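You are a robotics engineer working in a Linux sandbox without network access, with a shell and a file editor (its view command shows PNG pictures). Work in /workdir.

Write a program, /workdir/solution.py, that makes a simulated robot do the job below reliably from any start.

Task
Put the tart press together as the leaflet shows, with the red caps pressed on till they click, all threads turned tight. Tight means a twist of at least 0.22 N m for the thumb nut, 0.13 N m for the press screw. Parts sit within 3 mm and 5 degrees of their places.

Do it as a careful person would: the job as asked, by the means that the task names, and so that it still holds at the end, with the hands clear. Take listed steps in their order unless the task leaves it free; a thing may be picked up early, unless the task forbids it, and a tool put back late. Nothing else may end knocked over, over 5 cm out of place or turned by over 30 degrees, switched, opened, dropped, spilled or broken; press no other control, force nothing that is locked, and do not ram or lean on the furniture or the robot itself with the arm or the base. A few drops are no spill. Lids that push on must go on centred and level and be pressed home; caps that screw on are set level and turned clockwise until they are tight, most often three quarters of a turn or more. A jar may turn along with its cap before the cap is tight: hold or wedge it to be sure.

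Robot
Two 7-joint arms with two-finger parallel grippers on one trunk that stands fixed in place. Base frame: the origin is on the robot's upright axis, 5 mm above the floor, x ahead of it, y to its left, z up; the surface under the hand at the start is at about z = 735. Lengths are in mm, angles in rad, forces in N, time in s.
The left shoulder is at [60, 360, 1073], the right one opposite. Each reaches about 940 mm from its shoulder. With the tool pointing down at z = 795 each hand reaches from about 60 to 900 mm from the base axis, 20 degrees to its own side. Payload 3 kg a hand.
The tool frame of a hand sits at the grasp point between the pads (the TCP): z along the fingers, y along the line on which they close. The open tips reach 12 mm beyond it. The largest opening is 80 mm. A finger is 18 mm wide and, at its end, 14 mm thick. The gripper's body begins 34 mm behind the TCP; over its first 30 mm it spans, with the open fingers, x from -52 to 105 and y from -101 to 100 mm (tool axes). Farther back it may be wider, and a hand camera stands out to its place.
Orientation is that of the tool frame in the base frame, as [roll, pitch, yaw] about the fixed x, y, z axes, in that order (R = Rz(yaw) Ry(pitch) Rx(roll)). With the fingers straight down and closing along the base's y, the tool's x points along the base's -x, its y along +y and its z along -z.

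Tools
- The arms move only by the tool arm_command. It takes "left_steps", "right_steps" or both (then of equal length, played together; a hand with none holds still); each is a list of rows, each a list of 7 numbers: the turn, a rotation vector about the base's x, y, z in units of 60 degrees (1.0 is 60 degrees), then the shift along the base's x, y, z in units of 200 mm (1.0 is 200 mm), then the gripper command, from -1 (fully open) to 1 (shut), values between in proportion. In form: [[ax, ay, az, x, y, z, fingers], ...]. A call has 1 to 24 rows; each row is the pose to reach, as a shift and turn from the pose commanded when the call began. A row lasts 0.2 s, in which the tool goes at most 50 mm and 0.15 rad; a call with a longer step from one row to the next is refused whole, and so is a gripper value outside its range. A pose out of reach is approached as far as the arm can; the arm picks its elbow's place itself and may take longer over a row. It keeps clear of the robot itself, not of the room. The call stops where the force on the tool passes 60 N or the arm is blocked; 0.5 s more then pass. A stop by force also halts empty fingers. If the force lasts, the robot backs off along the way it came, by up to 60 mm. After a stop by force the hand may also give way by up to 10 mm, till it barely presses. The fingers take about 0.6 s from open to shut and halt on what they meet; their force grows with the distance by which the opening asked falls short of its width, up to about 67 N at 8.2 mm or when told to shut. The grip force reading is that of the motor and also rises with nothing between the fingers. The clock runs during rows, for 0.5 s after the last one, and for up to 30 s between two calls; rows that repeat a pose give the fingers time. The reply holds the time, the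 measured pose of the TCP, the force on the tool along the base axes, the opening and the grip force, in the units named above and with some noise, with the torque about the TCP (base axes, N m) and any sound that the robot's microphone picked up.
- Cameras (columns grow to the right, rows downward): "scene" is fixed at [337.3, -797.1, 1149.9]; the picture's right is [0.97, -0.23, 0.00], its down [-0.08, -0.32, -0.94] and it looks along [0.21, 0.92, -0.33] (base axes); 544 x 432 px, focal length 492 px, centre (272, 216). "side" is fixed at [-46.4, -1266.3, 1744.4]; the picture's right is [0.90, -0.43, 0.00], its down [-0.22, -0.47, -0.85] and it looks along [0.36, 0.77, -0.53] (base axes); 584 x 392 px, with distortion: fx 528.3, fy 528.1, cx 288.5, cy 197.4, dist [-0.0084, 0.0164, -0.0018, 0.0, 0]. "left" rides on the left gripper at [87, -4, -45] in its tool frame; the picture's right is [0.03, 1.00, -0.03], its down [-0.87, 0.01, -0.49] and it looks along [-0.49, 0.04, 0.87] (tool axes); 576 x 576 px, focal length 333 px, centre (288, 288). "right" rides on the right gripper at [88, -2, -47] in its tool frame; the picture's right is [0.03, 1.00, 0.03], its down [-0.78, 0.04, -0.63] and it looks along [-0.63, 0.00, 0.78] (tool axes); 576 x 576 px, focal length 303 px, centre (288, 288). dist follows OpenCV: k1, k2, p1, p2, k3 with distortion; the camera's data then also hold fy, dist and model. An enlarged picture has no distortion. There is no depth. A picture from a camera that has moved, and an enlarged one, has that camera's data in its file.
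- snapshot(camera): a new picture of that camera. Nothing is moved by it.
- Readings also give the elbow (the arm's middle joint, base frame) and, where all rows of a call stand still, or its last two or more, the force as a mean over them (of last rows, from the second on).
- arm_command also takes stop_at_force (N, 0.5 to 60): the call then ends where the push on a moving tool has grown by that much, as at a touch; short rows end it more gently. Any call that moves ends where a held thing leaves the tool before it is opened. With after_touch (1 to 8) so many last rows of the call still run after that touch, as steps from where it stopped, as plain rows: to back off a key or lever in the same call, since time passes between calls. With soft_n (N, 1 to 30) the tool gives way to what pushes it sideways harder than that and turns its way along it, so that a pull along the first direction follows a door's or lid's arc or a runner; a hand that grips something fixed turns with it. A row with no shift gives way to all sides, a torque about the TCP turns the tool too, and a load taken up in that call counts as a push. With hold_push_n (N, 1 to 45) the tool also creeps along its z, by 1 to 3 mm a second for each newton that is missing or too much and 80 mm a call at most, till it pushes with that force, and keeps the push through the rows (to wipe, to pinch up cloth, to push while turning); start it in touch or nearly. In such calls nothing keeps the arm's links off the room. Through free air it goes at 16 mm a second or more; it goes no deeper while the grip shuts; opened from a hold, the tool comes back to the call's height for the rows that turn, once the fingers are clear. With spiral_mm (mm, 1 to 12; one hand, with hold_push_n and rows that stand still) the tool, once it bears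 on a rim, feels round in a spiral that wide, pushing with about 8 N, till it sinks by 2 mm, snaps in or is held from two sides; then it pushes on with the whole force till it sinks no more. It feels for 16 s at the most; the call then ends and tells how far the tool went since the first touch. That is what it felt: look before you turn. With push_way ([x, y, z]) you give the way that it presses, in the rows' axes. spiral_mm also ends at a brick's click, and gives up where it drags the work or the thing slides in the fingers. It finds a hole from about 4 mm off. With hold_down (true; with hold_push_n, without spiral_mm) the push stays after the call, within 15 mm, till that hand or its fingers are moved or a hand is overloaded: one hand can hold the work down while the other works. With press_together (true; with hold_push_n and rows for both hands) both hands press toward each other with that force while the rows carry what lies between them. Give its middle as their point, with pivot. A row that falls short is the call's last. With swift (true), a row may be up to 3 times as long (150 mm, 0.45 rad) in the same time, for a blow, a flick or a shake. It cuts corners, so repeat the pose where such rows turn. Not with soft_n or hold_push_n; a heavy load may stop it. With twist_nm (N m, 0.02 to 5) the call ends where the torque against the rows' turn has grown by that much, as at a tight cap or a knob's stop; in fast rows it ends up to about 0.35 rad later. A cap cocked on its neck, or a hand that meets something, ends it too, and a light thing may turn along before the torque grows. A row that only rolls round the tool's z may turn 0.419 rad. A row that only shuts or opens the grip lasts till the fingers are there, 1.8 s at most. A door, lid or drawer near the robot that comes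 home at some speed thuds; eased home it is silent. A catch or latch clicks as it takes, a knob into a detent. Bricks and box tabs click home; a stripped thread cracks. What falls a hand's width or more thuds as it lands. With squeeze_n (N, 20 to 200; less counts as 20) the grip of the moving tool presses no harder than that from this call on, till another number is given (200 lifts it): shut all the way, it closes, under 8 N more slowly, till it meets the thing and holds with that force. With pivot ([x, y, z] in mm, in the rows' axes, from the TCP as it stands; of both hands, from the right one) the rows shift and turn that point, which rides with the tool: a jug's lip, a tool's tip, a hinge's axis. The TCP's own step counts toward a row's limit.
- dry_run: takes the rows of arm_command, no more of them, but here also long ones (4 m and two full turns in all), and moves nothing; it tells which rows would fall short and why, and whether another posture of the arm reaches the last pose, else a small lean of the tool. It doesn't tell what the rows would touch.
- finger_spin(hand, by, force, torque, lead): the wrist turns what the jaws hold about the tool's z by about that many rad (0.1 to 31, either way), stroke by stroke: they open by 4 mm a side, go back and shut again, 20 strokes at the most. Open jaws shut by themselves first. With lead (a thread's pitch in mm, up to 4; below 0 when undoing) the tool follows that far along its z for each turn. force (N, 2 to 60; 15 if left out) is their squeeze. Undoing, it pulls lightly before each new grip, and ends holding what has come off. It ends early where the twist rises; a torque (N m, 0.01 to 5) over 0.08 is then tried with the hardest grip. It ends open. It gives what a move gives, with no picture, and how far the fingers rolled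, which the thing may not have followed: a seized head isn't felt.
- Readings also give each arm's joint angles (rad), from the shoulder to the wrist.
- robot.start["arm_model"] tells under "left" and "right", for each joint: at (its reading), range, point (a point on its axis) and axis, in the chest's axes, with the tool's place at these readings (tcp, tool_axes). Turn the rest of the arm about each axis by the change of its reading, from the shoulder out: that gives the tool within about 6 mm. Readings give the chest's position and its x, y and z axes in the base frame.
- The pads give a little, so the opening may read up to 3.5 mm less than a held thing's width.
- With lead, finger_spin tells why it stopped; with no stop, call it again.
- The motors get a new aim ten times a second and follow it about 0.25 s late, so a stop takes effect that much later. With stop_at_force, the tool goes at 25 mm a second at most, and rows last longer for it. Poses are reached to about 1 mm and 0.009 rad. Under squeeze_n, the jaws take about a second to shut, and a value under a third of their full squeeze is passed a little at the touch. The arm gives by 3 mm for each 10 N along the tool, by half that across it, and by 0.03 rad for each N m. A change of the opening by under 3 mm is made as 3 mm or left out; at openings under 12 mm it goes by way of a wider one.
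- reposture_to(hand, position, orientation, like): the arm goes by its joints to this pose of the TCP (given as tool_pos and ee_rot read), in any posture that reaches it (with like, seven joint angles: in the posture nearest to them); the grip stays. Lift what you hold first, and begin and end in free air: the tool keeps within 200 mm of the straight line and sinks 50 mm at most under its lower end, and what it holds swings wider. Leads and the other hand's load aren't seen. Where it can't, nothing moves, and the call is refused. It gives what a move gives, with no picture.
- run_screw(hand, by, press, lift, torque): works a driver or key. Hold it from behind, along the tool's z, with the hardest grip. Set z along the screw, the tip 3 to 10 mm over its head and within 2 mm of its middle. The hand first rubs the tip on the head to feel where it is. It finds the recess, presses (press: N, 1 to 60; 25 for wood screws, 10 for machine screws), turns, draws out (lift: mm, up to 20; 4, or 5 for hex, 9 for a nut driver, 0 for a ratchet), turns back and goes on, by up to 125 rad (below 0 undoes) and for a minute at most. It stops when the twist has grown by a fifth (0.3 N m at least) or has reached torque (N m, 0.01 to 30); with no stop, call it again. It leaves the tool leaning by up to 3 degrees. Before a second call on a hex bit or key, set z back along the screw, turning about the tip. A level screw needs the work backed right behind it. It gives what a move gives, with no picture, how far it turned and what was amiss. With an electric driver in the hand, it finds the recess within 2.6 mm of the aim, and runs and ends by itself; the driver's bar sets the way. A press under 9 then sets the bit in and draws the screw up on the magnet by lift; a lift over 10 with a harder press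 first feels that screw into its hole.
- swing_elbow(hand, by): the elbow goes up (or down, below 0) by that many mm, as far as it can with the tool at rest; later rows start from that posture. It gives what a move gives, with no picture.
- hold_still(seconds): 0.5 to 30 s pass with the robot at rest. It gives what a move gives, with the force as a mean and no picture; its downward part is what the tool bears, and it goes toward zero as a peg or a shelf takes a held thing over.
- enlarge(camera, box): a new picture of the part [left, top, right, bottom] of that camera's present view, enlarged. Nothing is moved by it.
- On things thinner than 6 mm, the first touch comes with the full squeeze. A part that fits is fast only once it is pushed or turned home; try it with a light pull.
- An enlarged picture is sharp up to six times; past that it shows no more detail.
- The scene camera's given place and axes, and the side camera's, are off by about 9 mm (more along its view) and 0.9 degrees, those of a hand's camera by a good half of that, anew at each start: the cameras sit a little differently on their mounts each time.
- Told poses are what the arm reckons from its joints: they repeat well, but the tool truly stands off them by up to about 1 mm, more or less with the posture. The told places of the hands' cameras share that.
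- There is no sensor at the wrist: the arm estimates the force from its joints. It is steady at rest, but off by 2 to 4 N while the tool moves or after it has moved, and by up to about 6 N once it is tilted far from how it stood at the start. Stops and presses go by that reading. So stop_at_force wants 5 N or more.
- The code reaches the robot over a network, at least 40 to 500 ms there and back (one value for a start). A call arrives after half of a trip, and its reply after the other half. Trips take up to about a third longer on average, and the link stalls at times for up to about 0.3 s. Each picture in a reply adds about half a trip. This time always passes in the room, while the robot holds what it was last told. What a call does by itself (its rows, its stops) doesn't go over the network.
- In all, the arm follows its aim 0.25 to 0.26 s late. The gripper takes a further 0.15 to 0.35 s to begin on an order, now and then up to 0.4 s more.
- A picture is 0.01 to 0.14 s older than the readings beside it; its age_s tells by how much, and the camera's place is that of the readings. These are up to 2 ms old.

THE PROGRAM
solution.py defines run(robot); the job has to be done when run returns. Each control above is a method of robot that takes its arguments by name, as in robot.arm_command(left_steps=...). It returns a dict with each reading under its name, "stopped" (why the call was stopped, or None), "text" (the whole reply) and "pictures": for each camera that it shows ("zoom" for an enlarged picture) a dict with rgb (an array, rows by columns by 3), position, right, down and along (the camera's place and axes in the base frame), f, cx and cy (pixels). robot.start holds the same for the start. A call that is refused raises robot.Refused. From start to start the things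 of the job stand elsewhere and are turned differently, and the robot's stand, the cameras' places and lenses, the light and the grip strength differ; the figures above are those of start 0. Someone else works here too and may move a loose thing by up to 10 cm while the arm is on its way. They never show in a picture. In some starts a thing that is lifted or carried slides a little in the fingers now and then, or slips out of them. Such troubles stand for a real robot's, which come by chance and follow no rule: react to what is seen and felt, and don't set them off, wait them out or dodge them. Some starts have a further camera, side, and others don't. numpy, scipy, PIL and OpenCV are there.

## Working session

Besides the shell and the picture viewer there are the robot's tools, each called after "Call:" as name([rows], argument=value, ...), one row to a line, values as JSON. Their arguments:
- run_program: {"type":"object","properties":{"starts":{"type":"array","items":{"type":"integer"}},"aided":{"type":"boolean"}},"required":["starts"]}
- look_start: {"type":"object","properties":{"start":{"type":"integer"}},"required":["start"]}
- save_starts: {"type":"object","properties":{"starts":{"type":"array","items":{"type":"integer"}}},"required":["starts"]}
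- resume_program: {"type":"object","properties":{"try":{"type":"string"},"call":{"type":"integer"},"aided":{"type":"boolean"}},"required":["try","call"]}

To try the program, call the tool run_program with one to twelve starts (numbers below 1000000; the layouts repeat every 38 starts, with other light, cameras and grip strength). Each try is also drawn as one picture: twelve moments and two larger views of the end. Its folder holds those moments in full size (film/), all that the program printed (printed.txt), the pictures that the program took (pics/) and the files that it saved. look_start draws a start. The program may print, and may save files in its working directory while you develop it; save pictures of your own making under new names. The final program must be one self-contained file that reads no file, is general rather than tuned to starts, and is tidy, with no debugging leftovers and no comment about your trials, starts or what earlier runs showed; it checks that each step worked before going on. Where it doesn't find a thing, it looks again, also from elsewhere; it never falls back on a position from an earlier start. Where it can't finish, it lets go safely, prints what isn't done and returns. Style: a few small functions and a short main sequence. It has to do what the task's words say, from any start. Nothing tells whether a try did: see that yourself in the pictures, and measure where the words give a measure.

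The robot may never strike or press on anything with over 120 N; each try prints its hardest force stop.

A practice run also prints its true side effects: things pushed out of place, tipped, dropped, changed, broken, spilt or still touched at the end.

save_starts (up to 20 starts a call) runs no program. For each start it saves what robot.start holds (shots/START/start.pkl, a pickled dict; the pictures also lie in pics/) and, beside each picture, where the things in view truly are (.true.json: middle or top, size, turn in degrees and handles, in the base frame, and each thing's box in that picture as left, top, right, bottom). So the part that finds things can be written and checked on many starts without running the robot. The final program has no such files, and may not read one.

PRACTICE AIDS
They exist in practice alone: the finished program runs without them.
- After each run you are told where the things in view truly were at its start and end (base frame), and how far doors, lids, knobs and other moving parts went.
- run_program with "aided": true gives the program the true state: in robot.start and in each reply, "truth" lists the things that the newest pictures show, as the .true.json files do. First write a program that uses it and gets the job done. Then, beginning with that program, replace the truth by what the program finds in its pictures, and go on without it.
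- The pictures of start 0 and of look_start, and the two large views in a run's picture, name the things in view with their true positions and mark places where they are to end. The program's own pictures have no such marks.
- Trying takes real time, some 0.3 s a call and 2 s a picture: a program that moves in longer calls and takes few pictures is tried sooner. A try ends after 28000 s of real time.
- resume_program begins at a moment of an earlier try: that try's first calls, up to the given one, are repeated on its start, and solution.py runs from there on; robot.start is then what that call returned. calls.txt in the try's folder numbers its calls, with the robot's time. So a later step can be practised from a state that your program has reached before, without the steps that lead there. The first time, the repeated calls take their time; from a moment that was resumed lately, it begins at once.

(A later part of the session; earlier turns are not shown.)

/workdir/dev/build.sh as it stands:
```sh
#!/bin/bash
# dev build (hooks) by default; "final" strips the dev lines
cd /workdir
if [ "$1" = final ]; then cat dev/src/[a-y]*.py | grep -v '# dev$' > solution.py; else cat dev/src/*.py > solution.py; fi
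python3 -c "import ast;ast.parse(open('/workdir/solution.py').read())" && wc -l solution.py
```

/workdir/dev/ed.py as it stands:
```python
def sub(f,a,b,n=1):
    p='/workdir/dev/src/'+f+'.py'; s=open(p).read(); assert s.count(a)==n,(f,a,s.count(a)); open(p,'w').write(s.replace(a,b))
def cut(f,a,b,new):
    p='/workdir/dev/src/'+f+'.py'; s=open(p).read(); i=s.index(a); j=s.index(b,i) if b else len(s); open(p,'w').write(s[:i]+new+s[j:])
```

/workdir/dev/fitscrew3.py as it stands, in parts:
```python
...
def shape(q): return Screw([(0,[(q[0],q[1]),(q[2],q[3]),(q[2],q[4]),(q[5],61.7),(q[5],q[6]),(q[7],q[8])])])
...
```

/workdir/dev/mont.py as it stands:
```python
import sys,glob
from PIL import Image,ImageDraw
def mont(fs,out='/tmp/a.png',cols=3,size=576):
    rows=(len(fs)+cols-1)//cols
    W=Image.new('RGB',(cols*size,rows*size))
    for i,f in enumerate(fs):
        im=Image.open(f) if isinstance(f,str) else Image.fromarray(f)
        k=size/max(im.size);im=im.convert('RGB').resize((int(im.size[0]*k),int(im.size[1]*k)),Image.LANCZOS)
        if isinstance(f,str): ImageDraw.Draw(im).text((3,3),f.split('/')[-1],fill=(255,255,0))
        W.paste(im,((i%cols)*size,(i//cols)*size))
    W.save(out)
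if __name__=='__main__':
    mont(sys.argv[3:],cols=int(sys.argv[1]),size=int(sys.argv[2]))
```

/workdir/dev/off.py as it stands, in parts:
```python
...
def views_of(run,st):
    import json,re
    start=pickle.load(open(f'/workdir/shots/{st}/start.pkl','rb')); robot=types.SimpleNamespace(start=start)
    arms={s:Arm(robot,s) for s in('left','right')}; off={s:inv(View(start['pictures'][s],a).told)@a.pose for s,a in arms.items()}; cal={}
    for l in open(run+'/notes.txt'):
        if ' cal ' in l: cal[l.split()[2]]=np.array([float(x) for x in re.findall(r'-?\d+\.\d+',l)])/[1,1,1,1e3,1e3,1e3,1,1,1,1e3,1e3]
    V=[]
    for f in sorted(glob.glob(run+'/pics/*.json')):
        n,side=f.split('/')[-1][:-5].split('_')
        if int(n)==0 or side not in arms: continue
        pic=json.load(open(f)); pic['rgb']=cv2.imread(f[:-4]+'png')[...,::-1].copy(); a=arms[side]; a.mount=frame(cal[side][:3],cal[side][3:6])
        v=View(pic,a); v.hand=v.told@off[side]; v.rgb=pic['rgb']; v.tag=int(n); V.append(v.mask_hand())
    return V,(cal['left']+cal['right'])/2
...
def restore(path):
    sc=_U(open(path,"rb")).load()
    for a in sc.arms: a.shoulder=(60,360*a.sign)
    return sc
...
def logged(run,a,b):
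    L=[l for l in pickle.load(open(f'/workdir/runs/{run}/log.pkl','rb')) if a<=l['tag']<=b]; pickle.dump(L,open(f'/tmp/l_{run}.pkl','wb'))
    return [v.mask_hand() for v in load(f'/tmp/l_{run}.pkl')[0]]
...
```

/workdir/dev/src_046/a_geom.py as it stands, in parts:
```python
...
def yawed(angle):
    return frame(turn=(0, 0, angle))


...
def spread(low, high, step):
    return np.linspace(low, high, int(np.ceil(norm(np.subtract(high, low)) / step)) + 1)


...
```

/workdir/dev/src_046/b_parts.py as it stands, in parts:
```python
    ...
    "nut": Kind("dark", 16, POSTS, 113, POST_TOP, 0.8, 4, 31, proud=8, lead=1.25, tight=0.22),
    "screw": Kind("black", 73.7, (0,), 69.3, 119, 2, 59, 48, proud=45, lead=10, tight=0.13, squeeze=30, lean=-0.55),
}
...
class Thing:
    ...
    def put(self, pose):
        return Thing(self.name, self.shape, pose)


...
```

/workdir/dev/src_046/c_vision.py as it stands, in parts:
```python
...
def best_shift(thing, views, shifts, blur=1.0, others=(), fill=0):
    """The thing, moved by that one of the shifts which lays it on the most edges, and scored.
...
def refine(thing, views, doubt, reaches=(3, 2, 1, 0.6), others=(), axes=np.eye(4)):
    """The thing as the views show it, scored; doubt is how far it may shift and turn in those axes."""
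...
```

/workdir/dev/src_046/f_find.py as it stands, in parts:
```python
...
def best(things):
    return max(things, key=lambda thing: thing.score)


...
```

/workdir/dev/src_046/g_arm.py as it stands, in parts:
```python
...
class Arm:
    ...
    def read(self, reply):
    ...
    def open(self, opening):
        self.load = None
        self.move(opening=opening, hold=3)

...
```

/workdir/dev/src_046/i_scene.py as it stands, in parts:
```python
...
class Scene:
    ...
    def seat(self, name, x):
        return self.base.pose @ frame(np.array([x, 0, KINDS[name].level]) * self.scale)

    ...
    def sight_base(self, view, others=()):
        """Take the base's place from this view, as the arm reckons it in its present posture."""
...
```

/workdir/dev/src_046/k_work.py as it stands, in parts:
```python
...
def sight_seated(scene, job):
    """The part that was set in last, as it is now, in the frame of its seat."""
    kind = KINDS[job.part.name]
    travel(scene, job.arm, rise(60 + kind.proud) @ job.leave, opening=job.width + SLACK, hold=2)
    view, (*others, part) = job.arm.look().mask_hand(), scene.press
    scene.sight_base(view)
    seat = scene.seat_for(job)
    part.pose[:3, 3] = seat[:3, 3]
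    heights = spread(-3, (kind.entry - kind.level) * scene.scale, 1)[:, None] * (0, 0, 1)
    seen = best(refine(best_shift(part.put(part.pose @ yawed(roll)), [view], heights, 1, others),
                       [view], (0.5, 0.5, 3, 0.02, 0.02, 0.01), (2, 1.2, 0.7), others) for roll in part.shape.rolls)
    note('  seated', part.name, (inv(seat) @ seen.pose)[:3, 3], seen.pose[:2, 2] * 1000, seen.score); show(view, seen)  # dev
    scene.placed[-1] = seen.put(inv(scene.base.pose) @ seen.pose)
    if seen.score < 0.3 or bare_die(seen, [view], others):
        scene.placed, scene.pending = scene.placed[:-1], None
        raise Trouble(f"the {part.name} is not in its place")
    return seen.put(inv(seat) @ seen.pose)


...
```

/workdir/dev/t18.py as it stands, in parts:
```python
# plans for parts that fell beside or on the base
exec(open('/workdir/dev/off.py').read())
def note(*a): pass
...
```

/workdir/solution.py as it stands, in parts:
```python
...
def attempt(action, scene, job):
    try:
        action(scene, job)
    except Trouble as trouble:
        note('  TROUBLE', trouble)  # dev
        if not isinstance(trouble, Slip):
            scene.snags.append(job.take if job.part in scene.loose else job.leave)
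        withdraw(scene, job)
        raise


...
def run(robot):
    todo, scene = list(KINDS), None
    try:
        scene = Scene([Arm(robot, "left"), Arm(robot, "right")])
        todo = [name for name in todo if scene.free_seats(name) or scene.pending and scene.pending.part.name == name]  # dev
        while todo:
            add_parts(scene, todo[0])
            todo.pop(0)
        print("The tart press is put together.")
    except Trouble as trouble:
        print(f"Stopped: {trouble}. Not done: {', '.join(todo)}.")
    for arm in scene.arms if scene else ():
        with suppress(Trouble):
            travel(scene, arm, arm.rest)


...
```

```bash
cd /workdir; grep -n "class Screw" -A32 dev/src/a_geom.py | cut -c1-150; python3 - <<'E'
import cv2,glob,numpy as np
fs=[glob.glob(f'/workdir/runs/{r}/o{n}_*.jpg')[-1] for r,n in (('046_start52',928),('048_start56',1060),('046_start53',815))]
cv2.imwrite('/tmp/a.png',np.hstack([cv2.resize(cv2.imread(f)[200:460,160:420],None,fx=1.6,fy=1.6) for f in fs]))
E
```

```text
161:class Screw(Shape):
162-    """A turned shape with a knob of six lobes."""
163-    rolls = np.arange(4) * np.pi / 12
164-
165-    @staticmethod
166-    def lobed(points, power=1):
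167-        wide = np.hypot(points[..., 0], points[..., 1]) > 12
168-        swell = (1 - 0.155 * wide * np.sin(3 * np.arctan2(points[..., 1], points[..., 0])) ** 2) ** power
169-        return points * np.stack([swell, swell, swell ** 0], -1)
170-
171-    def contains(self, points):
172-        return super().contains(self.lobed(points, -1))
173-
174-    def lines(self, eye):
175-        points, tangents = super().lines(eye)
176-        return self.lobed(points), unit(self.lobed(points + 0.01 * tangents) - self.lobed(points))
177-
178-
179-def pair(x, form):
180-    return [(-x, form), (x, form)]
181-
182-
183-def hand_boxes(opening):
184-    """The room that the hand takes up, in its tool frame: six finger pieces, then the body."""
185-    half = opening / 2
186-    finger = [((-9, half, -6), (9, half + 15, 12)), ((-10, half + 6, -15), (10, half + 21, -5)),
187-              ((-11, half + 10, -35), (11, half + 27, -14))]
188-    other = [((a[0], -b[1], a[2]), (b[0], -a[1], b[2])) for a, b in finger]
189-    body = [((-23, -104, -50), (23, 104, -34)), ((-32, -105, -125), (32, 105, -50)),
190-            ((-53, -19, -85), (-20, 19, -45)), ((76, -24, -90), (120, 24, -44)),
191-            ((30, -12, -105), (80, 12, -68)), ((-70, -70, -260), (70, 70, -112))]
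192-    return np.array(finger + other + body, float)
193-
```

View /tmp/a.png

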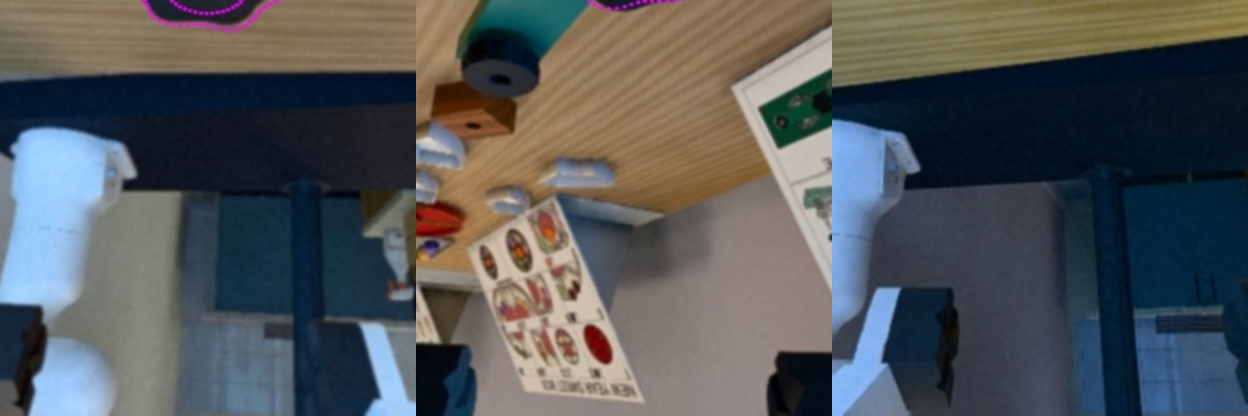

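```bash
cd /workdir; python3 - <<'E'
import cv2,glob,numpy as np
fs=[glob.glob(f'/workdir/runs/{r}/o{n}_*.jpg')[-1] for r,n in (('046_start52',928),('048_start56',1060),('046_start53',815))]
cv2.imwrite('/tmp/a.png',np.hstack([cv2.resize(cv2.imread(f)[0:240,180:420],None,fx=1.7,fy=1.7) for f in fs]))
E
sed -n 60,151p dev/src/c_vision.py
```

```text
        pixels = self.project(apply(pose, points))
        normals = unit(self.project(apply(pose, points + 0.1 * tangents)) - pixels)[:, ::-1] * (1, -1)
        seen = self.shows(pixels)
        for other in [Thing("", shape, pose), *others]:
            back = inv(other.pose)
            seen[seen] = ~other.shape.hides(apply(back @ pose, points[seen]), apply(back, eye))
        return points[seen], pixels[seen], normals[seen]

    def edge_offsets(self, pixels, normals, reach):
        """How far along each normal the clearest near edge lies, in pixels; nan for none."""
        steps = np.arange(-np.ceil(reach) - 1, np.ceil(reach) + 1.1, 0.5)
        colours = sample(self.image, pixels[:, None] + normals[:, None] * steps[:, None])
        slope = norm(colours[:, 2:] - colours[:, :-2], axis=2)
        steps, before, here, after = steps[2:-2], slope[:, :-2], slope[:, 1:-1], slope[:, 2:]
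        peaks = (here >= before) & (here > after) & (here > 0.035)
        merit = peaks * np.sqrt(here) * np.exp(-(steps / reach) ** 2)
        offsets = steps + 0.25 * (before - after) / np.minimum(before - 2 * here + after, -1e-6)
        best = np.arange(len(pixels)), merit.argmax(1)
        return np.where(merit[best] > 0, offsets[best], np.nan)

    def agreement(self, pixels, across):
        """Near 1 where the picture changes along these steps and not at right angles to them."""
        def change(step):
            return cv2.transform((sample(self.image, pixels + step) - sample(self.image, pixels - step)) ** 2, np.ones((1, 3)))

        wanted, unwanted = change(across), change(across[:, ::-1] * (1, -1))
        return (wanted - unwanted) / (wanted + unwanted + 0.03) * sample(self.open, pixels)


def fit(sightings, guess, reaches, doubt, others=()):
    """Tune numbers till the model's edges lie on those of the pictures.

    sightings(numbers) lists (view, shape, pose); edges are sought within each reach (mm) in turn.
    doubt is how far each number may be off; others are things that may hide edges.
    """
    def misses(numbers, matches):
        out = [(numbers - guess) / np.maximum(doubt, 1e-6)]
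        for (view, _, pose), (points, pixels, normals, weight) in zip(sightings(numbers), matches):
            out.append(((view.project(apply(pose, points)) - pixels) * normals).sum(1) * weight)
        return np.concatenate(out)

    numbers = guess = np.array(guess, float)
    for reach in reaches:
        matches = []
        for view, shape, pose in sightings(numbers):
            points, pixels, normals = view.outline(shape, pose, others)
            offsets, size = np.zeros(0), 1
            if len(points):
                size = view.pixel_size(apply(pose, points))
                offsets = view.edge_offsets(pixels, normals, max(reach / size, 1.5))
            good = np.isfinite(offsets)
            matches.append((points[good], (pixels + normals * offsets[:, None])[good], normals[good], min(size, 0.4)))
        miss = misses(numbers, matches)
        slopes = np.array([misses(numbers + step, matches) - miss for step in np.eye(len(guess)) * 1e-4]).T / 1e-4
        change = np.zeros(len(guess))
        for _ in range(12):
            weight = 1 / (1 + (4 * (miss + slopes @ change) / reach) ** 2)
            weight[:len(guess)] = 1
            change = -np.linalg.solve(slopes.T * weight @ slopes, slopes.T * weight @ miss)
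        numbers = numbers + change
    return numbers


def best_shift(thing, views, shifts, blur=1.0, others=(), fill=0):
    """The thing, moved by that one of the shifts which lays it on the most edges, and scored.

    fill is the weight for covering pixels that are unlike their surroundings.
    """
    merit, count = np.zeros(len(shifts)), 0
    for view in views:
        points, _, normals = view.outline(thing.shape, thing.pose, others)
        if len(points):
            points = apply(thing.pose, points)
            across = normals * max(blur / view.pixel_size(points), 1)
            merit += view.agreement(view.project(points + shifts[:, None]), across).sum(1)
            merit += fill * len(points) * sample(view.striking, view.project(thing.cloud[::5] + shifts[:, None])).mean(1)
            count += len(points)
    return Thing(thing.name, thing.shape, frame(shifts[merit.argmax()]) @ thing.pose, merit.max() / max(count, 30))


def refine(thing, views, doubt, reaches=(3, 2, 1, 0.6), others=(), axes=np.eye(4)):
    """The thing as the views show it, scored; doubt is how far it may shift and turn in those axes."""
    middle = frame(thing.middle, turn_of(axes))

    def moved(numbers):
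        return middle @ frame(numbers[:3], numbers[3:]) @ inv(middle) @ thing.pose

    numbers = fit(lambda numbers: [(view, thing.shape, moved(numbers)) for view in views],
                  np.zeros(6), reaches, doubt, others)
    return best_shift(thing.put(moved(numbers)), views, np.zeros((1, 3)), 0.7, others)
```

View /tmp/a.png

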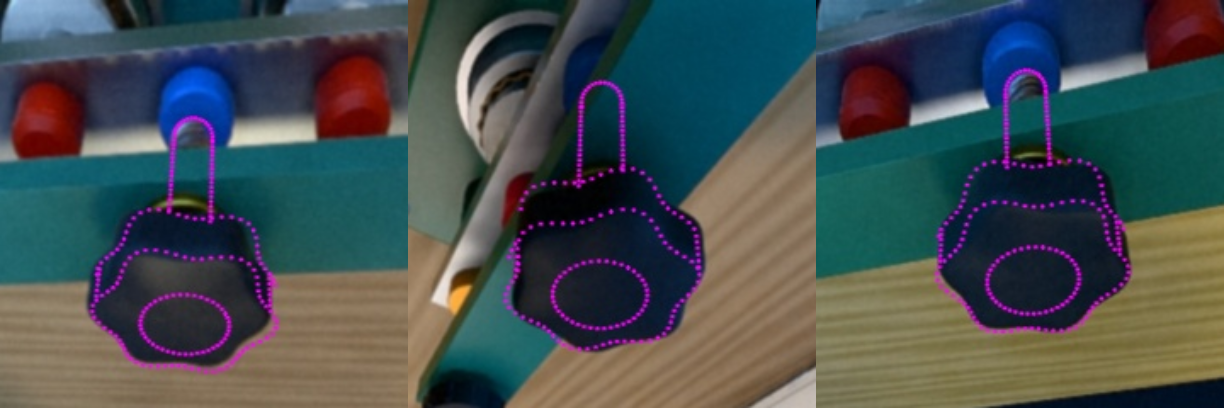

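```bash
cd /workdir; grep -n "def logged" -A14 dev/off.py | cut -c1-170; cat > dev/t16.py <<'E'
exec(open('/workdir/dev/off.py').read())
def note(*a): pass
for run in sorted(glob.glob('/workdir/runs/04[678]_*')):
    L=open(run+'/notes.txt').read().splitlines()
    k=[int(l.split()[0]) for l in L if 'keep screw' in l][-1]; ns=[int(l.split()[0]) for l in L if 'seated screw' in l]
    sc=restore(f'{run}/s{k:03d}.pkl'); out=[]
    for v in [v for v in logged(run.split('/')[-1],ns[0],ns[-1]) if v.tag in ns]:
        sc.sight_base(v); seat=sc.seat('screw',0); part=Thing('screw',sc.shapes['screw'],seat@yawed(.1)); others=sc.press
        heights=spread(-3,49,1)[:,None]*(0,0,1)
        G=[best_shift(part.put(part.pose @ yawed(roll)), [v], heights, 1, others) for roll in part.shape.rolls]
        for d in (0.01,0.1):
            s=best(refine(g,[v],(0.5,0.5,3,0.02,0.02,d),(2,1.2,0.7),others) for g in G)
            out.append(f'{(inv(seat)@s.pose)[2,3]:.1f}/{s.score:.2f}')
    print(run[-11:],*out)
E
OMP_NUM_THREADS=1 python3 dev/t16.py
```

```text
113:def logged(run,a,b):
114-    L=[l for l in pickle.load(open(f'/workdir/runs/{run}/log.pkl','rb')) if a<=l['tag']<=b]; pickle.dump(L,open(f'/tmp/l_{run}.pkl','wb'))
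115-    return [v.mask_hand() for v in load(f'/tmp/l_{run}.pkl')[0]]
116-def keeps(run): return [(int(l.split()[0]),l.split()[3]) for l in open(f'/workdir/runs/{run}/notes.txt') if '== keep' in l]
046_start51 39.8/0.48 39.8/0.48 -0.4/0.48 -0.4/0.47
046_start52 46.3/0.47 46.4/0.48 -1.6/0.51 -1.7/0.51
046_start53 31.5/0.47 31.5/0.47 -0.8/0.43 -1.3/0.48
046_start54 38.9/0.53 38.9/0.58 0.2/0.54 0.2/0.54
046_start65 39.6/0.46 39.7/0.48 -0.2/0.53 -0.2/0.56
047_start42 35.2/0.55 35.2/0.54 -1.4/0.52 -1.3/0.53
047_start45 39.2/0.51 39.1/0.52 -1.5/0.51 -1.5/0.52
047_start46 33.4/0.52 33.4/0.51 -0.8/0.41 -1.1/0.51
047_start47 40.0/0.52 40.0/0.52 -0.8/0.51 -0.7/0.52
047_start49 39.2/0.52 39.1/0.51 -1.6/0.48 -1.5/0.48
048_start50 29.5/0.52 29.6/0.52 -1.2/0.49 -1.0/0.57
048_start55 31.2/0.47 31.1/0.49 -0.8/0.49 -1.0/0.50
048_start56 30.3/0.41 30.7/0.49 -1.2/0.47 -1.1/0.46
048_start57 31.3/0.44 31.4/0.49 -0.6/0.53 -0.6/0.53
048_start61 43.9/0.48 43.8/0.49 -0.6/0.51 -0.7/0.51
```

```bash
cd /workdir; cat > /tmp/e.py <<'E'
exec(open('dev/ed.py').read())
sub('k_work','(0.5, 0.5, 3, 0.02, 0.02, 0.01)','(0.5, 0.5, 3, 0.02, 0.02, 0.1)')
sub('b_parts','(0,), 69.3, 119, 2, 59, 48, proud=45','(0,), 68.5, 119, 2, 59, 48, proud=46')
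E
python3 /tmp/e.py; dev/build.sh; cp -r dev/src dev/src_049
```

```text
1833 solution.py
```

Call:
run_program(starts=[58,59,60,62,63], aided=true)

```text
start 58: the program ran to its end; ended at 1972 s after 834 calls; force stops 0; side effects: none; picture: runs/049_start58/film.png
truly, at the start (base frame, mm): press die middle [819.0, 367.0, 757.0], turned -41.0 degrees; fluted tart tin middle [543.0, -194.0, 757.0], turned 107.0 degrees; press plunger middle [408.0, 303.0, 777.0], turned 28.0 degrees; stop sleeve middle [530.0, 34.0, 770.0], turned 179.0 degrees; guide bush middle [526.0, -55.0, 758.0], turned -120.0 degrees; press die middle [769.0, 6.0, 757.0], turned -9.0 degrees; fluted tart tin middle [462.0, -63.0, 757.0], turned 8.0 degrees; press plunger middle [583.0, 348.0, 777.0], turned 129.0 degrees; stop sleeve middle [721.0, -105.0, 770.0], turned -25.0 degrees; guide bush middle [676.0, 353.0, 758.0], turned -41.0 degrees; ram bar middle [696.0, 62.0, 754.0], turned -100.0 degrees; thrust pad middle [427.0, 128.0, 757.0], turned -109.0 degrees; press bridge middle [822.0, 200.0, 756.0], turned 82.0 degrees; plunger cap middle [723.0, -169.0, 757.0], turned 62.0 degrees; thumb nut middle [488.0, 366.0, 756.0], turned 122.0 degrees; plunger cap middle [789.0, -264.0, 757.0], turned 35.0 degrees
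truly, at the end (base frame, mm): press die middle [618.0, 37.0, 777.0], turned 43.0 degrees; fluted tart tin middle [619.0, 37.0, 783.0], turned 161.0 degrees; press plunger middle [629.0, 132.0, 806.0], turned -37.0 degrees; stop sleeve middle [613.0, -19.0, 790.0], turned 176.0 degrees; guide bush middle [634.0, 187.0, 824.0], turned -127.0 degrees; press die middle [628.0, 132.0, 777.0], turned -75.0 degrees; fluted tart tin middle [628.0, 132.0, 783.0], turned -58.0 degrees; press plunger middle [619.0, 36.0, 806.0], turned -178.0 degrees; stop sleeve middle [634.0, 188.0, 790.0], turned -27.0 degrees; guide bush middle [613.0, -19.0, 824.0], turned -43.0 degrees; ram bar middle [623.0, 84.0, 818.0], turned -96.0 degrees; thrust pad middle [623.0, 84.0, 825.0], turned -65.0 degrees; press bridge middle [623.0, 85.0, 875.0], turned -96.0 degrees; plunger cap middle [619.0, 36.0, 834.0], turned 115.0 degrees; thumb nut middle [634.0, 187.0, 887.0], turned -5.0 degrees; plunger cap middle [629.0, 132.0, 834.0], turned -26.0 degrees
The tart press is put together.

start 59: the program ran to its end; ended at 2243 s after 1147 calls; force stops 0; side effects: none; picture: runs/049_start59/film.png
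truly, at the start (base frame, mm): press die middle [491.0, 64.0, 752.0], turned 116.0 degrees; fluted tart tin middle [549.0, 280.0, 751.0], turned -75.0 degrees; press plunger middle [482.0, -356.0, 770.0], turned -95.0 degrees; stop sleeve middle [781.0, -205.0, 764.0], turned -20.0 degrees; guide bush middle [546.0, -150.0, 752.0], turned -7.0 degrees; press die middle [453.0, -255.0, 752.0], turned 95.0 degrees; fluted tart tin middle [789.0, -270.0, 751.0], turned 67.0 degrees; press plunger middle [741.0, 317.0, 770.0], turned -141.0 degrees; stop sleeve middle [611.0, 182.0, 764.0], turned 102.0 degrees; guide bush middle [775.0, 256.0, 752.0], turned 82.0 degrees; ram bar middle [778.0, -40.0, 748.0], turned 91.0 degrees; thrust pad middle [774.0, -399.0, 751.0], turned 126.0 degrees; press bridge middle [687.0, -126.0, 750.0], turned 85.0 degrees; plunger cap middle [788.0, 187.0, 751.0], turned 166.0 degrees; thumb nut middle [461.0, 227.0, 750.0], turned -59.0 degrees; plunger cap middle [378.0, -210.0, 751.0], turned -7.0 degrees
truly, at the end (base frame, mm): press die middle [613.0, -66.0, 770.0], turned 172.0 degrees; fluted tart tin middle [612.0, -66.0, 775.0], turned -19.0 degrees; press plunger middle [618.0, 24.0, 797.0], turned -157.0 degrees; stop sleeve middle [611.0, -118.0, 782.0], turned -16.0 degrees; guide bush middle [610.0, -119.0, 814.0], turned 5.0 degrees; press die middle [618.0, 23.0, 770.0], turned 53.0 degrees; fluted tart tin middle [617.0, 24.0, 775.0], turned 29.0 degrees; press plunger middle [613.0, -66.0, 797.0], turned -84.0 degrees; stop sleeve middle [620.0, 76.0, 782.0], turned 129.0 degrees; guide bush middle [620.0, 76.0, 814.0], turned 83.0 degrees; ram bar middle [615.0, -21.0, 809.0], turned -93.0 degrees; thrust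 pad middle [615.0, -21.0, 815.0], turned 68.0 degrees; press bridge middle [616.0, -21.0, 862.0], turned 87.0 degrees; plunger cap middle [613.0, -66.0, 823.0], turned -141.0 degrees; thumb nut middle [621.0, 76.0, 873.0], turned -113.0 degrees; plunger cap middle [618.0, 24.0, 823.0], turned -65.0 degrees
Looking again: the pad does not go in.
Looking again: the screw is not where it was.
The tart press is put together.

start 60: the program ran to its end; ended at 2102 s after 888 calls; force stops 0; side effects: none; picture: runs/049_start60/film.png
truly, at the start (base frame, mm): press die middle [443.0, -42.0, 746.0], turned -167.0 degrees; fluted tart tin middle [591.0, 332.0, 746.0], turned -147.0 degrees; press plunger middle [795.0, -181.0, 765.0], turned -144.0 degrees; stop sleeve middle [701.0, 278.0, 758.0], turned 123.0 degrees; guide bush middle [497.0, -106.0, 747.0], turned -149.0 degrees; press die middle [794.0, -36.0, 746.0], turned 44.0 degrees; fluted tart tin middle [477.0, 130.0, 746.0], turned 44.0 degrees; press plunger middle [712.0, 406.0, 765.0], turned -166.0 degrees; stop sleeve middle [756.0, -389.0, 758.0], turned 18.0 degrees; guide bush middle [687.0, -276.0, 747.0], turned 45.0 degrees; ram bar middle [709.0, -60.0, 743.0], turned -77.0 degrees; thrust pad middle [613.0, 171.0, 746.0], turned -85.0 degrees; press bridge middle [794.0, 112.0, 745.0], turned -112.0 degrees; plunger cap middle [759.0, -263.0, 746.0], turned -144.0 degrees; thumb nut middle [824.0, -304.0, 745.0], turned 163.0 degrees; plunger cap middle [402.0, -170.0, 746.0], turned 47.0 degrees
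truly, at the end (base frame, mm): press die middle [612.0, -49.0, 765.0], turned -109.0 degrees; fluted tart tin middle [613.0, -49.0, 770.0], turned -94.0 degrees; press plunger middle [616.0, 41.0, 792.0], turned 154.0 degrees; stop sleeve middle [617.0, 94.0, 777.0], turned 121.0 degrees; guide bush middle [611.0, -102.0, 809.0], turned -152.0 degrees; press die middle [616.0, 41.0, 765.0], turned 80.0 degrees; fluted tart tin middle [616.0, 41.0, 770.0], turned -19.0 degrees; press plunger middle [613.0, -49.0, 792.0], turned -108.0 degrees; stop sleeve middle [611.0, -102.0, 777.0], turned 42.0 degrees; guide bush middle [618.0, 94.0, 809.0], turned 88.0 degrees; ram bar middle [615.0, -4.0, 804.0], turned 88.0 degrees; thrust pad middle [614.0, -4.0, 810.0], turned 58.0 degrees; press bridge middle [614.0, -4.0, 857.0], turned 88.0 degrees; plunger cap middle [613.0, -49.0, 818.0], turned -116.0 degrees; thumb nut middle [611.0, -102.0, 868.0], turned -97.0 degrees; plunger cap middle [616.0, 41.0, 818.0], turned -20.0 degrees
Looking again: the ram bar is not where it was.
The tart press is put together.

start 62: the program ran to its end; ended at 2032 s after 948 calls; force stops 0; side effects: none; picture: runs/049_start62/film.png
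truly, at the start (base frame, mm): press die middle [764.0, 253.0, 748.0], turned 170.0 degrees; fluted tart tin middle [630.0, 187.0, 748.0], turned -107.0 degrees; press plunger middle [531.0, -248.0, 767.0], turned -111.0 degrees; stop sleeve middle [677.0, -424.0, 761.0], turned 157.0 degrees; guide bush middle [511.0, -30.0, 749.0], turned 102.0 degrees; press die middle [773.0, 96.0, 748.0], turned -129.0 degrees; fluted tart tin middle [386.0, -291.0, 748.0], turned 24.0 degrees; press plunger middle [859.0, 308.0, 767.0], turned 164.0 degrees; stop sleeve middle [628.0, 287.0, 761.0], turned -157.0 degrees; guide bush middle [503.0, -156.0, 749.0], turned -123.0 degrees; ram bar middle [755.0, -143.0, 745.0], turned 93.0 degrees; thrust pad middle [663.0, -230.0, 748.0], turned -153.0 degrees; press bridge middle [685.0, -45.0, 747.0], turned -103.0 degrees; plunger cap middle [765.0, -338.0, 748.0], turned 165.0 degrees; thumb nut middle [532.0, 151.0, 747.0], turned -138.0 degrees; plunger cap middle [589.0, -155.0, 748.0], turned -59.0 degrees
truly, at the end (base frame, mm): press die middle [584.0, -52.0, 767.0], turned -136.0 degrees; fluted tart tin middle [584.0, -52.0, 772.0], turned -99.0 degrees; press plunger middle [584.0, -52.0, 794.0], turned -57.0 degrees; stop sleeve middle [578.0, -105.0, 779.0], turned 159.0 degrees; guide bush middle [599.0, 92.0, 811.0], turned 107.0 degrees; press die middle [593.0, 39.0, 767.0], turned 165.0 degrees; fluted tart tin middle [594.0, 38.0, 772.0], turned -41.0 degrees; press plunger middle [594.0, 38.0, 794.0], turned -82.0 degrees; stop sleeve middle [600.0, 92.0, 779.0], turned -157.0 degrees; guide bush middle [578.0, -105.0, 811.0], turned -160.0 degrees; ram bar middle [589.0, -7.0, 806.0], turned -96.0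 degrees; thrust pad middle [588.0, -7.0, 813.0], turned -105.0 degrees; press bridge middle [589.0, -7.0, 860.0], turned -96.0 degrees; plunger cap middle [584.0, -52.0, 822.0], turned -146.0 degrees; thumb nut middle [599.0, 92.0, 871.0], turned 28.0 degrees; plunger cap middle [594.0, 38.0, 821.0], turned -108.0 degrees
Looking again: the sleeve is not between the fingers.
The tart press is put together.

start 63: the program ran to its end; ended at 2368 s after 1169 calls; force stops 0; side effects: none; picture: runs/049_start63/film.png
truly, at the start (base frame, mm): press die middle [811.0, -98.0, 753.0], turned -167.0 degrees; fluted tart tin middle [477.0, 236.0, 752.0], turned -124.0 degrees; press plunger middle [464.0, 447.0, 773.0], turned 86.0 degrees; stop sleeve middle [677.0, -358.0, 766.0], turned -167.0 degrees; guide bush middle [429.0, 50.0, 754.0], turned 166.0 degrees; press die middle [800.0, 344.0, 753.0], turned -116.0 degrees; fluted tart tin middle [402.0, -37.0, 752.0], turned 1.0 degrees; press plunger middle [648.0, 248.0, 773.0], turned -26.0 degrees; stop sleeve middle [917.0, -257.0, 766.0], turned 171.0 degrees; guide bush middle [454.0, -270.0, 754.0], turned 145.0 degrees; ram bar middle [715.0, 20.0, 749.0], turned 80.0 degrees; thrust pad middle [460.0, 114.0, 752.0], turned -123.0 degrees; press bridge middle [803.0, 76.0, 751.0], turned -81.0 degrees; plunger cap middle [512.0, 8.0, 752.0], turned 156.0 degrees; thumb nut middle [821.0, -236.0, 751.0], turned -87.0 degrees; plunger cap middle [656.0, -275.0, 752.0], turned -164.0 degrees
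truly, at the end (base frame, mm): press die middle [613.0, 13.0, 773.0], turned -139.0 degrees; fluted tart tin middle [613.0, 12.0, 778.0], turned -57.0 degrees; press plunger middle [613.0, 13.0, 801.0], turned 152.0 degrees; stop sleeve middle [619.0, -43.0, 785.0], turned -176.0 degrees; guide bush middle [619.0, -43.0, 819.0], turned 168.0 degrees; press die middle [601.0, 107.0, 773.0], turned -170.0 degrees; fluted tart tin middle [602.0, 106.0, 778.0], turned -45.0 degrees; press plunger middle [602.0, 106.0, 801.0], turned -109.0 degrees; stop sleeve middle [595.0, 163.0, 785.0], turned -100.0 degrees; guide bush middle [595.0, 162.0, 819.0], turned 158.0 degrees; ram bar middle [607.0, 60.0, 813.0], turned -83.0 degrees; thrust pad middle [606.0, 60.0, 820.0], turned -166.0 degrees; press bridge middle [607.0, 60.0, 869.0], turned -83.0 degrees; plunger cap middle [602.0, 106.0, 828.0], turned 108.0 degrees; thumb nut middle [595.0, 162.0, 881.0], turned -103.0 degrees; plunger cap middle [613.0, 13.0, 828.0], turned -107.0 degrees
Looking again: the tin is not between the fingers.
Looking again: the bush slipped out of the fingers.
Looking again: the nut slipped out of the fingers.
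The tart press is put together.
```

```bash
cd /workdir; grep "pad\|seated ram\|seated cap" runs/049_start59/notes.txt | grep -v "^[0-9]* loose" | cut -c1-110 | head -50; echo; grep -h "down pad \[0.00 0.00" runs/04[6-9]*/notes.txt | cut -d'[' -f3 | tr '\n' ' '; echo; grep -h "seated pad" runs/04[6-9]*/notes.txt | cut -d'[' -f2 | paste - - | tr '\n' ';'
```

```text
369   seated ram bar [0.42 -0.12 0.84] [0.41 -2.78] 0.78
482   seated cap [0.07 -0.03 0.56] [0.43 1.07] 0.79
495   seated cap [-0.02 -0.06 -0.54] [3.29 3.09] 0.79
553   seated cap [-0.07 -0.07 0.35] [-1.17 -0.30] 0.72
566   seated cap [0.03 -0.06 -0.07] [1.81 -2.82] 0.70
566 == keep pad sim 908.70 real 841.03
566 mount pad right 2.48 [774.42 -397.51 742.46] [-1.00 -0.00 -0.00] [615.29 -21.23 827.41] [-0.62 -0.79 0.00]
573   loose pad [0.12 -0.14 -0.05] 0.91
576   held pad [0.03 -0.28 -0.33] [0.01 7.02 -0.00] 0.70 0.74 
582   held pad [-4.09 0.07 3.04] [0.03 -14.94 0.00] 0.64 0.75 SLID
585   down pad [0.00 0.00] [0.44 0.17 5.21] [-0.60 0.90 3.30]
588   down pad [0.00 0.00] [0.74 0.57 5.31] [-1.10 -1.10 1.80]
594   held pad [-0.16 0.03 -0.24] [0.02 -11.06 0.00] 0.75 0.74 
597   down pad [0.00 0.00] [1.06 0.46 5.01] [-1.00 -1.80 0.60]
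600   down pad [0.00 0.00] [0.46 0.26 5.21] [-0.30 -1.90 0.40]
603   down pad [1.00 0.00] [2.06 0.26 4.91] [-2.90 -0.40 -0.80]
606   down pad [0.50 0.87] [0.96 1.46 5.21] [-0.20 -0.50 1.20]
609   down pad [-0.50 0.87] [0.36 0.96 5.11] [-0.90 -1.40 -0.30]
612   down pad [-1.00 0.00] [-1.04 0.56 5.31] [-0.60 -0.80 1.80]
615   down pad [-0.50 -0.87] [0.16 -0.44 5.21] [-1.20 -0.70 1.20]
618   down pad [0.50 -0.87] [1.16 -1.04 5.31] [0.20 -2.60 2.20]
621   down pad [2.00 0.00] [2.26 0.06 5.01] [-1.40 0.00 1.30]
624   down pad [1.62 1.18] [1.76 1.26 5.01] [-0.90 -1.30 1.30]
627   down pad [0.62 1.90] [0.76 1.76 5.31] [-0.80 0.20 1.00]
630   down pad [-0.62 1.90] [0.26 2.56 5.11] [-1.10 -0.90 0.30]
633   down pad [-1.62 1.18] [-1.04 2.06 5.21] [-1.80 -0.30 0.70]
636   down pad [-2.00 0.00] [-1.84 0.46 5.11] [-1.20 -1.30 0.20]
639   down pad [-1.62 -1.18] [-1.34 -1.24 5.21] [-0.60 -1.10 1.10]
642   down pad [-0.62 -1.90] [-0.04 -1.24 5.41] [0.20 -1.60 0.10]
645   down pad [0.62 -1.90] [1.26 -1.34 5.21] [-1.40 -2.00 0.00]
648   down pad [1.62 -1.18] [2.56 -0.74 5.31] [-1.00 -0.40 0.50]
650   TROUBLE the pad does not go in
654   held pad [0.05 0.08 -0.01] [-0.00 2.00 -0.00] 0.58 0.58 
674 inspected pad 0.00 [770.71 -397.30 11.58] 0.00 0.88 
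722 == keep pad sim 1097.10 real 1002.31
722 mount pad right 2.47 [770.71 -397.30 742.66] [-1.00 -0.00 -0.00] [614.59 -20.53 827.36] [-0.53 0.85 -0.00]
729   loose pad [-0.31 -0.06 -0.05] 0.89
732   held pad [-0.50 0.22 -0.60] [0.04 6.88 -0.00] 0.70 0.73 
738   held pad [0.28 0.00 0.63] [0.01 4.13 -0.00] 0.50 0.55 
741   down pad [0.00 0.00] [0.36 -0.02 0.59] [-1.60 -1.00 1.00]
747   seated pad [-0.00 -0.02 0.09] [2.41 -3.20] 0.86
755   pressed pad 35 [0.25 0.71 0.58] [-2.00 -1.10 4.60]
760   seated pad [-0.11 0.14 -0.65] [2.66 -4.54] 0.86

0.39 0.41 0.46]  0.50 -0.07 0.69]  0.60 -0.11 0.61]  0.44 -0.70 0.46]  0.22 -0.20 0.22]  -0.06 -0.39 0.29]  0.70 -0.17 -0.31]  0.63 -0.07 0.19]  0.13 -0.11 0.69]  0.66 0.09 0.70]  0.19 -0.52 0.57]  0.28 0.33 1.39]  0.28 -0.40 0.51]  0.17 -0.73 0.28]  -0.43 -0.26 0.49]  0.05 -0.26 0.48]  0.44 0.17 5.21]  0.74 0.57 5.31]  1.06 0.46 5.01]  0.46 0.26 5.21]  0.36 -0.02 0.59]  0.77 0.06 0.55]  0.48 0.78 0.37]  -0.19 -0.47 0.64]  
-0.05 -0.03 0.55] 	0.11 0.16 0.86] ;-0.27 -0.31 0.36] 	-0.29 -0.34 0.32] ;-0.06 -0.08 0.38] 	0.08 -0.11 -0.22] ;-0.27 0.39 -0.20] 	-0.35 0.45 -0.04] ;0.11 -0.15 0.21] 	-0.08 0.13 -0.12] ;-0.06 0.04 0.41] 	0.10 -0.13 0.21] ;0.25 -0.29 -0.21] 	-0.03 -0.02 -0.37] ;-0.10 -0.20 -0.13] 	-0.08 -0.13 0.48] ;-0.09 -0.02 -0.32] 	-0.10 0.08 -0.53] ;-0.26 -0.39 1.04] 	-0.00 -0.02 0.14] ;-0.31 -0.43 -0.28] 	0.06 0.03 -0.37] ;0.15 0.14 0.02] 	0.06 0.06 0.08] ;0.04 0.04 0.54] 	0.01 0.01 0.47] ;-0.04 0.06 -0.17] 	-0.06 0.07 0.14] ;-0.22 0.23 0.47] 	-0.21 0.32 0.15] ;0.06 0.03 0.26] 	0.03 0.00 0.07] ;-0.00 -0.02 0.09] 	-0.11 0.14 -0.65] ;0.27 0.41 0.32] 	0.06 0.06 0.24] ;-0.05 -0.08 0.22] 	0.03 0.04 0.05] ;-0.05 -0.01 -0.08] 	-0.13 -0.01 0.59] ;
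```

```bash
cd /workdir; tail -qn1 runs/049*/notes.txt; ls -l --time-style=full-iso runs/049_start58/notes.txt runs/049_start63/film.png | cut -c24-; cat dev/build.sh; dev/build.sh final; python3 -m pyflakes solution.py 2>&1 | head; python3 -c "import ast;ast.parse(open('solution.py').read())"; grep -n "note(\|show(\|DEV\|keep(\|# dev\|truth\|open(" solution.py | grep -v "\.open(\|def open"; awk 'length>125' solution.py | wc -l; sed -n 1,60p solution.py
```

```text
834 == end sim 1971.90 real 1697.88
1147 == end sim 2243.10 real 1921.94
888 == end sim 2101.50 real 1852.96
948 == end sim 2032.40 real 1768.38
1169 == end sim 2368.10 real 1969.93
t   21101 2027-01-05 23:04:27.535783766 +0000 runs/049_start58/notes.txt
t 1399409 1970-01-01 00:00:00.000000000 +0000 runs/049_start63/film.png
#!/bin/bash
# dev build (hooks) by default; "final" strips the dev lines
cd /workdir
if [ "$1" = final ]; then cat dev/src/[a-y]*.py | grep -v '# dev$' > solution.py; else cat dev/src/*.py > solution.py; fi
python3 -c "import ast;ast.parse(open('/workdir/solution.py').read())" && wc -l solution.py
1733 solution.py
python3.13: No module named pyflakes
17
"""Put the tart press together.

The hand cameras are calibrated on the finger pads and the press base, and every part is found by
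fitting its edge model. Each part is looked at again before it is gripped, measured in the
fingers, set in by touch and checked in its seat. Lengths are in mm, poses are 4 x 4 matrices.
"""
from collections import Counter
from contextlib import suppress
from copy import copy
from dataclasses import dataclass
from itertools import product
from types import SimpleNamespace

import cv2
import numpy as np
from numpy.linalg import inv, norm
from scipy import ndimage
from scipy.spatial import ConvexHull, cKDTree
from scipy.spatial.distance import cdist
from scipy.spatial.transform import Rotation


class Trouble(Exception):
    """A step did not work."""


class Slip(Trouble):
    """A part has left the fingers."""


class Refusal(Trouble):
    """The robot would not make a move."""


# ---------------------------------------------------------------- geometry

def frame(at=(0, 0, 0), turn=(0, 0, 0)):
    pose = np.eye(4)
    pose[:3, 3] = at
    pose[:3, :3] = cv2.Rodrigues(np.array(turn, float))[0]
    return pose


def rise(z):
    return frame((0, 0, z))


def yawed(angle):
    return frame(turn=(0, 0, angle))


def pitched(angle):
    return frame(turn=(0, angle, 0))


def apply(pose, points):
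    return points @ pose[:3, :3].T + pose[:3, 3]


def turn_of(pose):
```

```bash
cd /workdir; python3 - <<'E'
import ast,re,collections
s=open('solution.py').read(); t=ast.parse(s)
words=collections.Counter(re.findall(r'[A-Za-z_]\w*',s))
for n in ast.walk(t):
    if isinstance(n,(ast.FunctionDef,ast.ClassDef)) and words[n.name]<2: print('unused def',n.name)
    if isinstance(n,ast.alias) and words[n.asname or n.name]<2: print('unused import',n.name)
    if isinstance(n,ast.FunctionDef):
        st={x.id for x in ast.walk(n) if isinstance(x,ast.Name) and isinstance(x.ctx,ast.Store)}|{a.arg for a in n.args.args}
        ld={x.id for x in ast.walk(n) if isinstance(x,ast.Name) and isinstance(x.ctx,ast.Load)}
        if st-ld-{'_','self'}: print('unused local',n.name,st-ld-{'_','self'})
for n in t.body:
    if isinstance(n,ast.Assign):
        for x in ast.walk(n.targets[0]):
            if isinstance(x,ast.Name) and words[x.id]<2: print('unused const',x.id)
for a in set(re.findall(r'self\.(\w+)',s)):
    if len(re.findall(r'\b'+a+r'\b',s))<2: print('unused attr',a)
E
awk 'length>128 {print NR": "length}' solution.py | tr '\n' ' '; grep -n "#" solution.py | grep -v "# -----" | sed 's/.*#/#/' | cut -c1-110
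```

```text
unused def run
505: 131 531: 131 579: 129 590: 137 594: 136 855: 133 878: 131 1261: 130 1352: 130 1392: 133 # turns about its upright axis that are worth a try in a fit
# height of its clearest level edge
# x of its seats on the base
# height of its seats over the plate
# height over the plate at which it can first touch
# how far off it may be, and still find its way in
# height of the fingertips on the part
# its width there
# how far it stands over its seat till it is pressed or turned home
# of its thread
# N m
# of the hand on it
# in the leaflet's order
# from the logarithms of red, green, blue
# the tool pointing down, its camera toward -x
# the wrist locks up when straight
# how the camera stands off its told place
# the part that it holds, in the hand's frame
# the job whose part may be in its place, but is not yet known to be home
# by name, the job that set such a part in last
# poses of the hand at which a job went wrong
# cosine of the hand's greatest tilt
# by so much the jaws are wider than a part as they come and go
# so far from a bar the fingers come down to push it
# the cost of a job that has gone wrong three times
# by so much a part is turned into its thread before it is let go
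# the part's pose at the end
# it lies, so its end faces can be gripped
# the hand follows the spot that it touches, and does not swing with the bar
# as needed to stand it up
# aside: only one finger pushes
# too wide a sweep for one move
# N
# N m; the arm only estimates its torque
# what does not come out again is in
# a bar in the hand hides the base
# over its seat, it may have slid in all the same
# under load, the arm gives way outward
# a hard stop shifts the commanded pose
# to be taken out and set in anew
```

```bash
cd /workdir; cat > /tmp/e.py <<'E'
exec(open('dev/ed.py').read())
sub('k_work','''        action(scene, job)
    except Trouble as trouble:''','''        action(scene, job)
    except Exception as trouble:''')
sub('k_work','''        print("The tart press is put together.")
    except Trouble as trouble:''','''        print("The tart press is put together.")
    except Exception as trouble:''')
E
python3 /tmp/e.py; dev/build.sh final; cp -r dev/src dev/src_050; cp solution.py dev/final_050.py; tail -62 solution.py
```

```text
1733 solution.py
    scene.pending = None


ACTIONS = {"mount": mount, "move": relocate, "turn": turn_over, "drag": slide, "push": slide}


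def withdraw(scene, job):
    """After a trouble: put back what is still in the hand; or else let go, and see where the part is."""
    arm, listed = job.arm, job.part in scene.loose
    scene.loose = [part for part in scene.loose if part is not job.part]
    if arm.load:
        with suppress(Trouble):
            return set_down(scene, job, job.part.pose, job.take)
    arm.open(max(arm.opening, job.width + SLACK))
    if listed:
        inspect(scene, job.part)


def attempt(action, scene, job):
    try:
        action(scene, job)
    except Exception as trouble:
        if not isinstance(trouble, Slip):
            scene.snags.append(job.take if job.part in scene.loose else job.leave)
        withdraw(scene, job)
        raise


def add_parts(scene, name):
    """Add the parts of that name to the press, one job at a time."""
    troubles = 0
    for _ in range(40):
        try:
            if not scene.pending:
                job = next_job(scene, name)
                attempt(ACTIONS[job.action], scene, job)
            if scene.pending:
                attempt(settle, scene, scene.pending)
            if not scene.free_seats(name):
                return
        except Trouble as trouble:
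            troubles += 1
            if troubles > 12:
                raise
            print(f"Looking again: {trouble}.")
            seek(scene, name)
    raise Trouble(f"the {name} could not be brought into its place")


def run(robot):
    todo, scene = list(KINDS), None
    try:
        scene = Scene([Arm(robot, "left"), Arm(robot, "right")])
        while todo:
            add_parts(scene, todo[0])
            todo.pop(0)
        print("The tart press is put together.")
    except Exception as trouble:
        print(f"Stopped: {trouble}. Not done: {', '.join(todo)}.")
    for arm in scene.arms if scene else ():
        with suppress(Trouble):
            travel(scene, arm, arm.rest)
```

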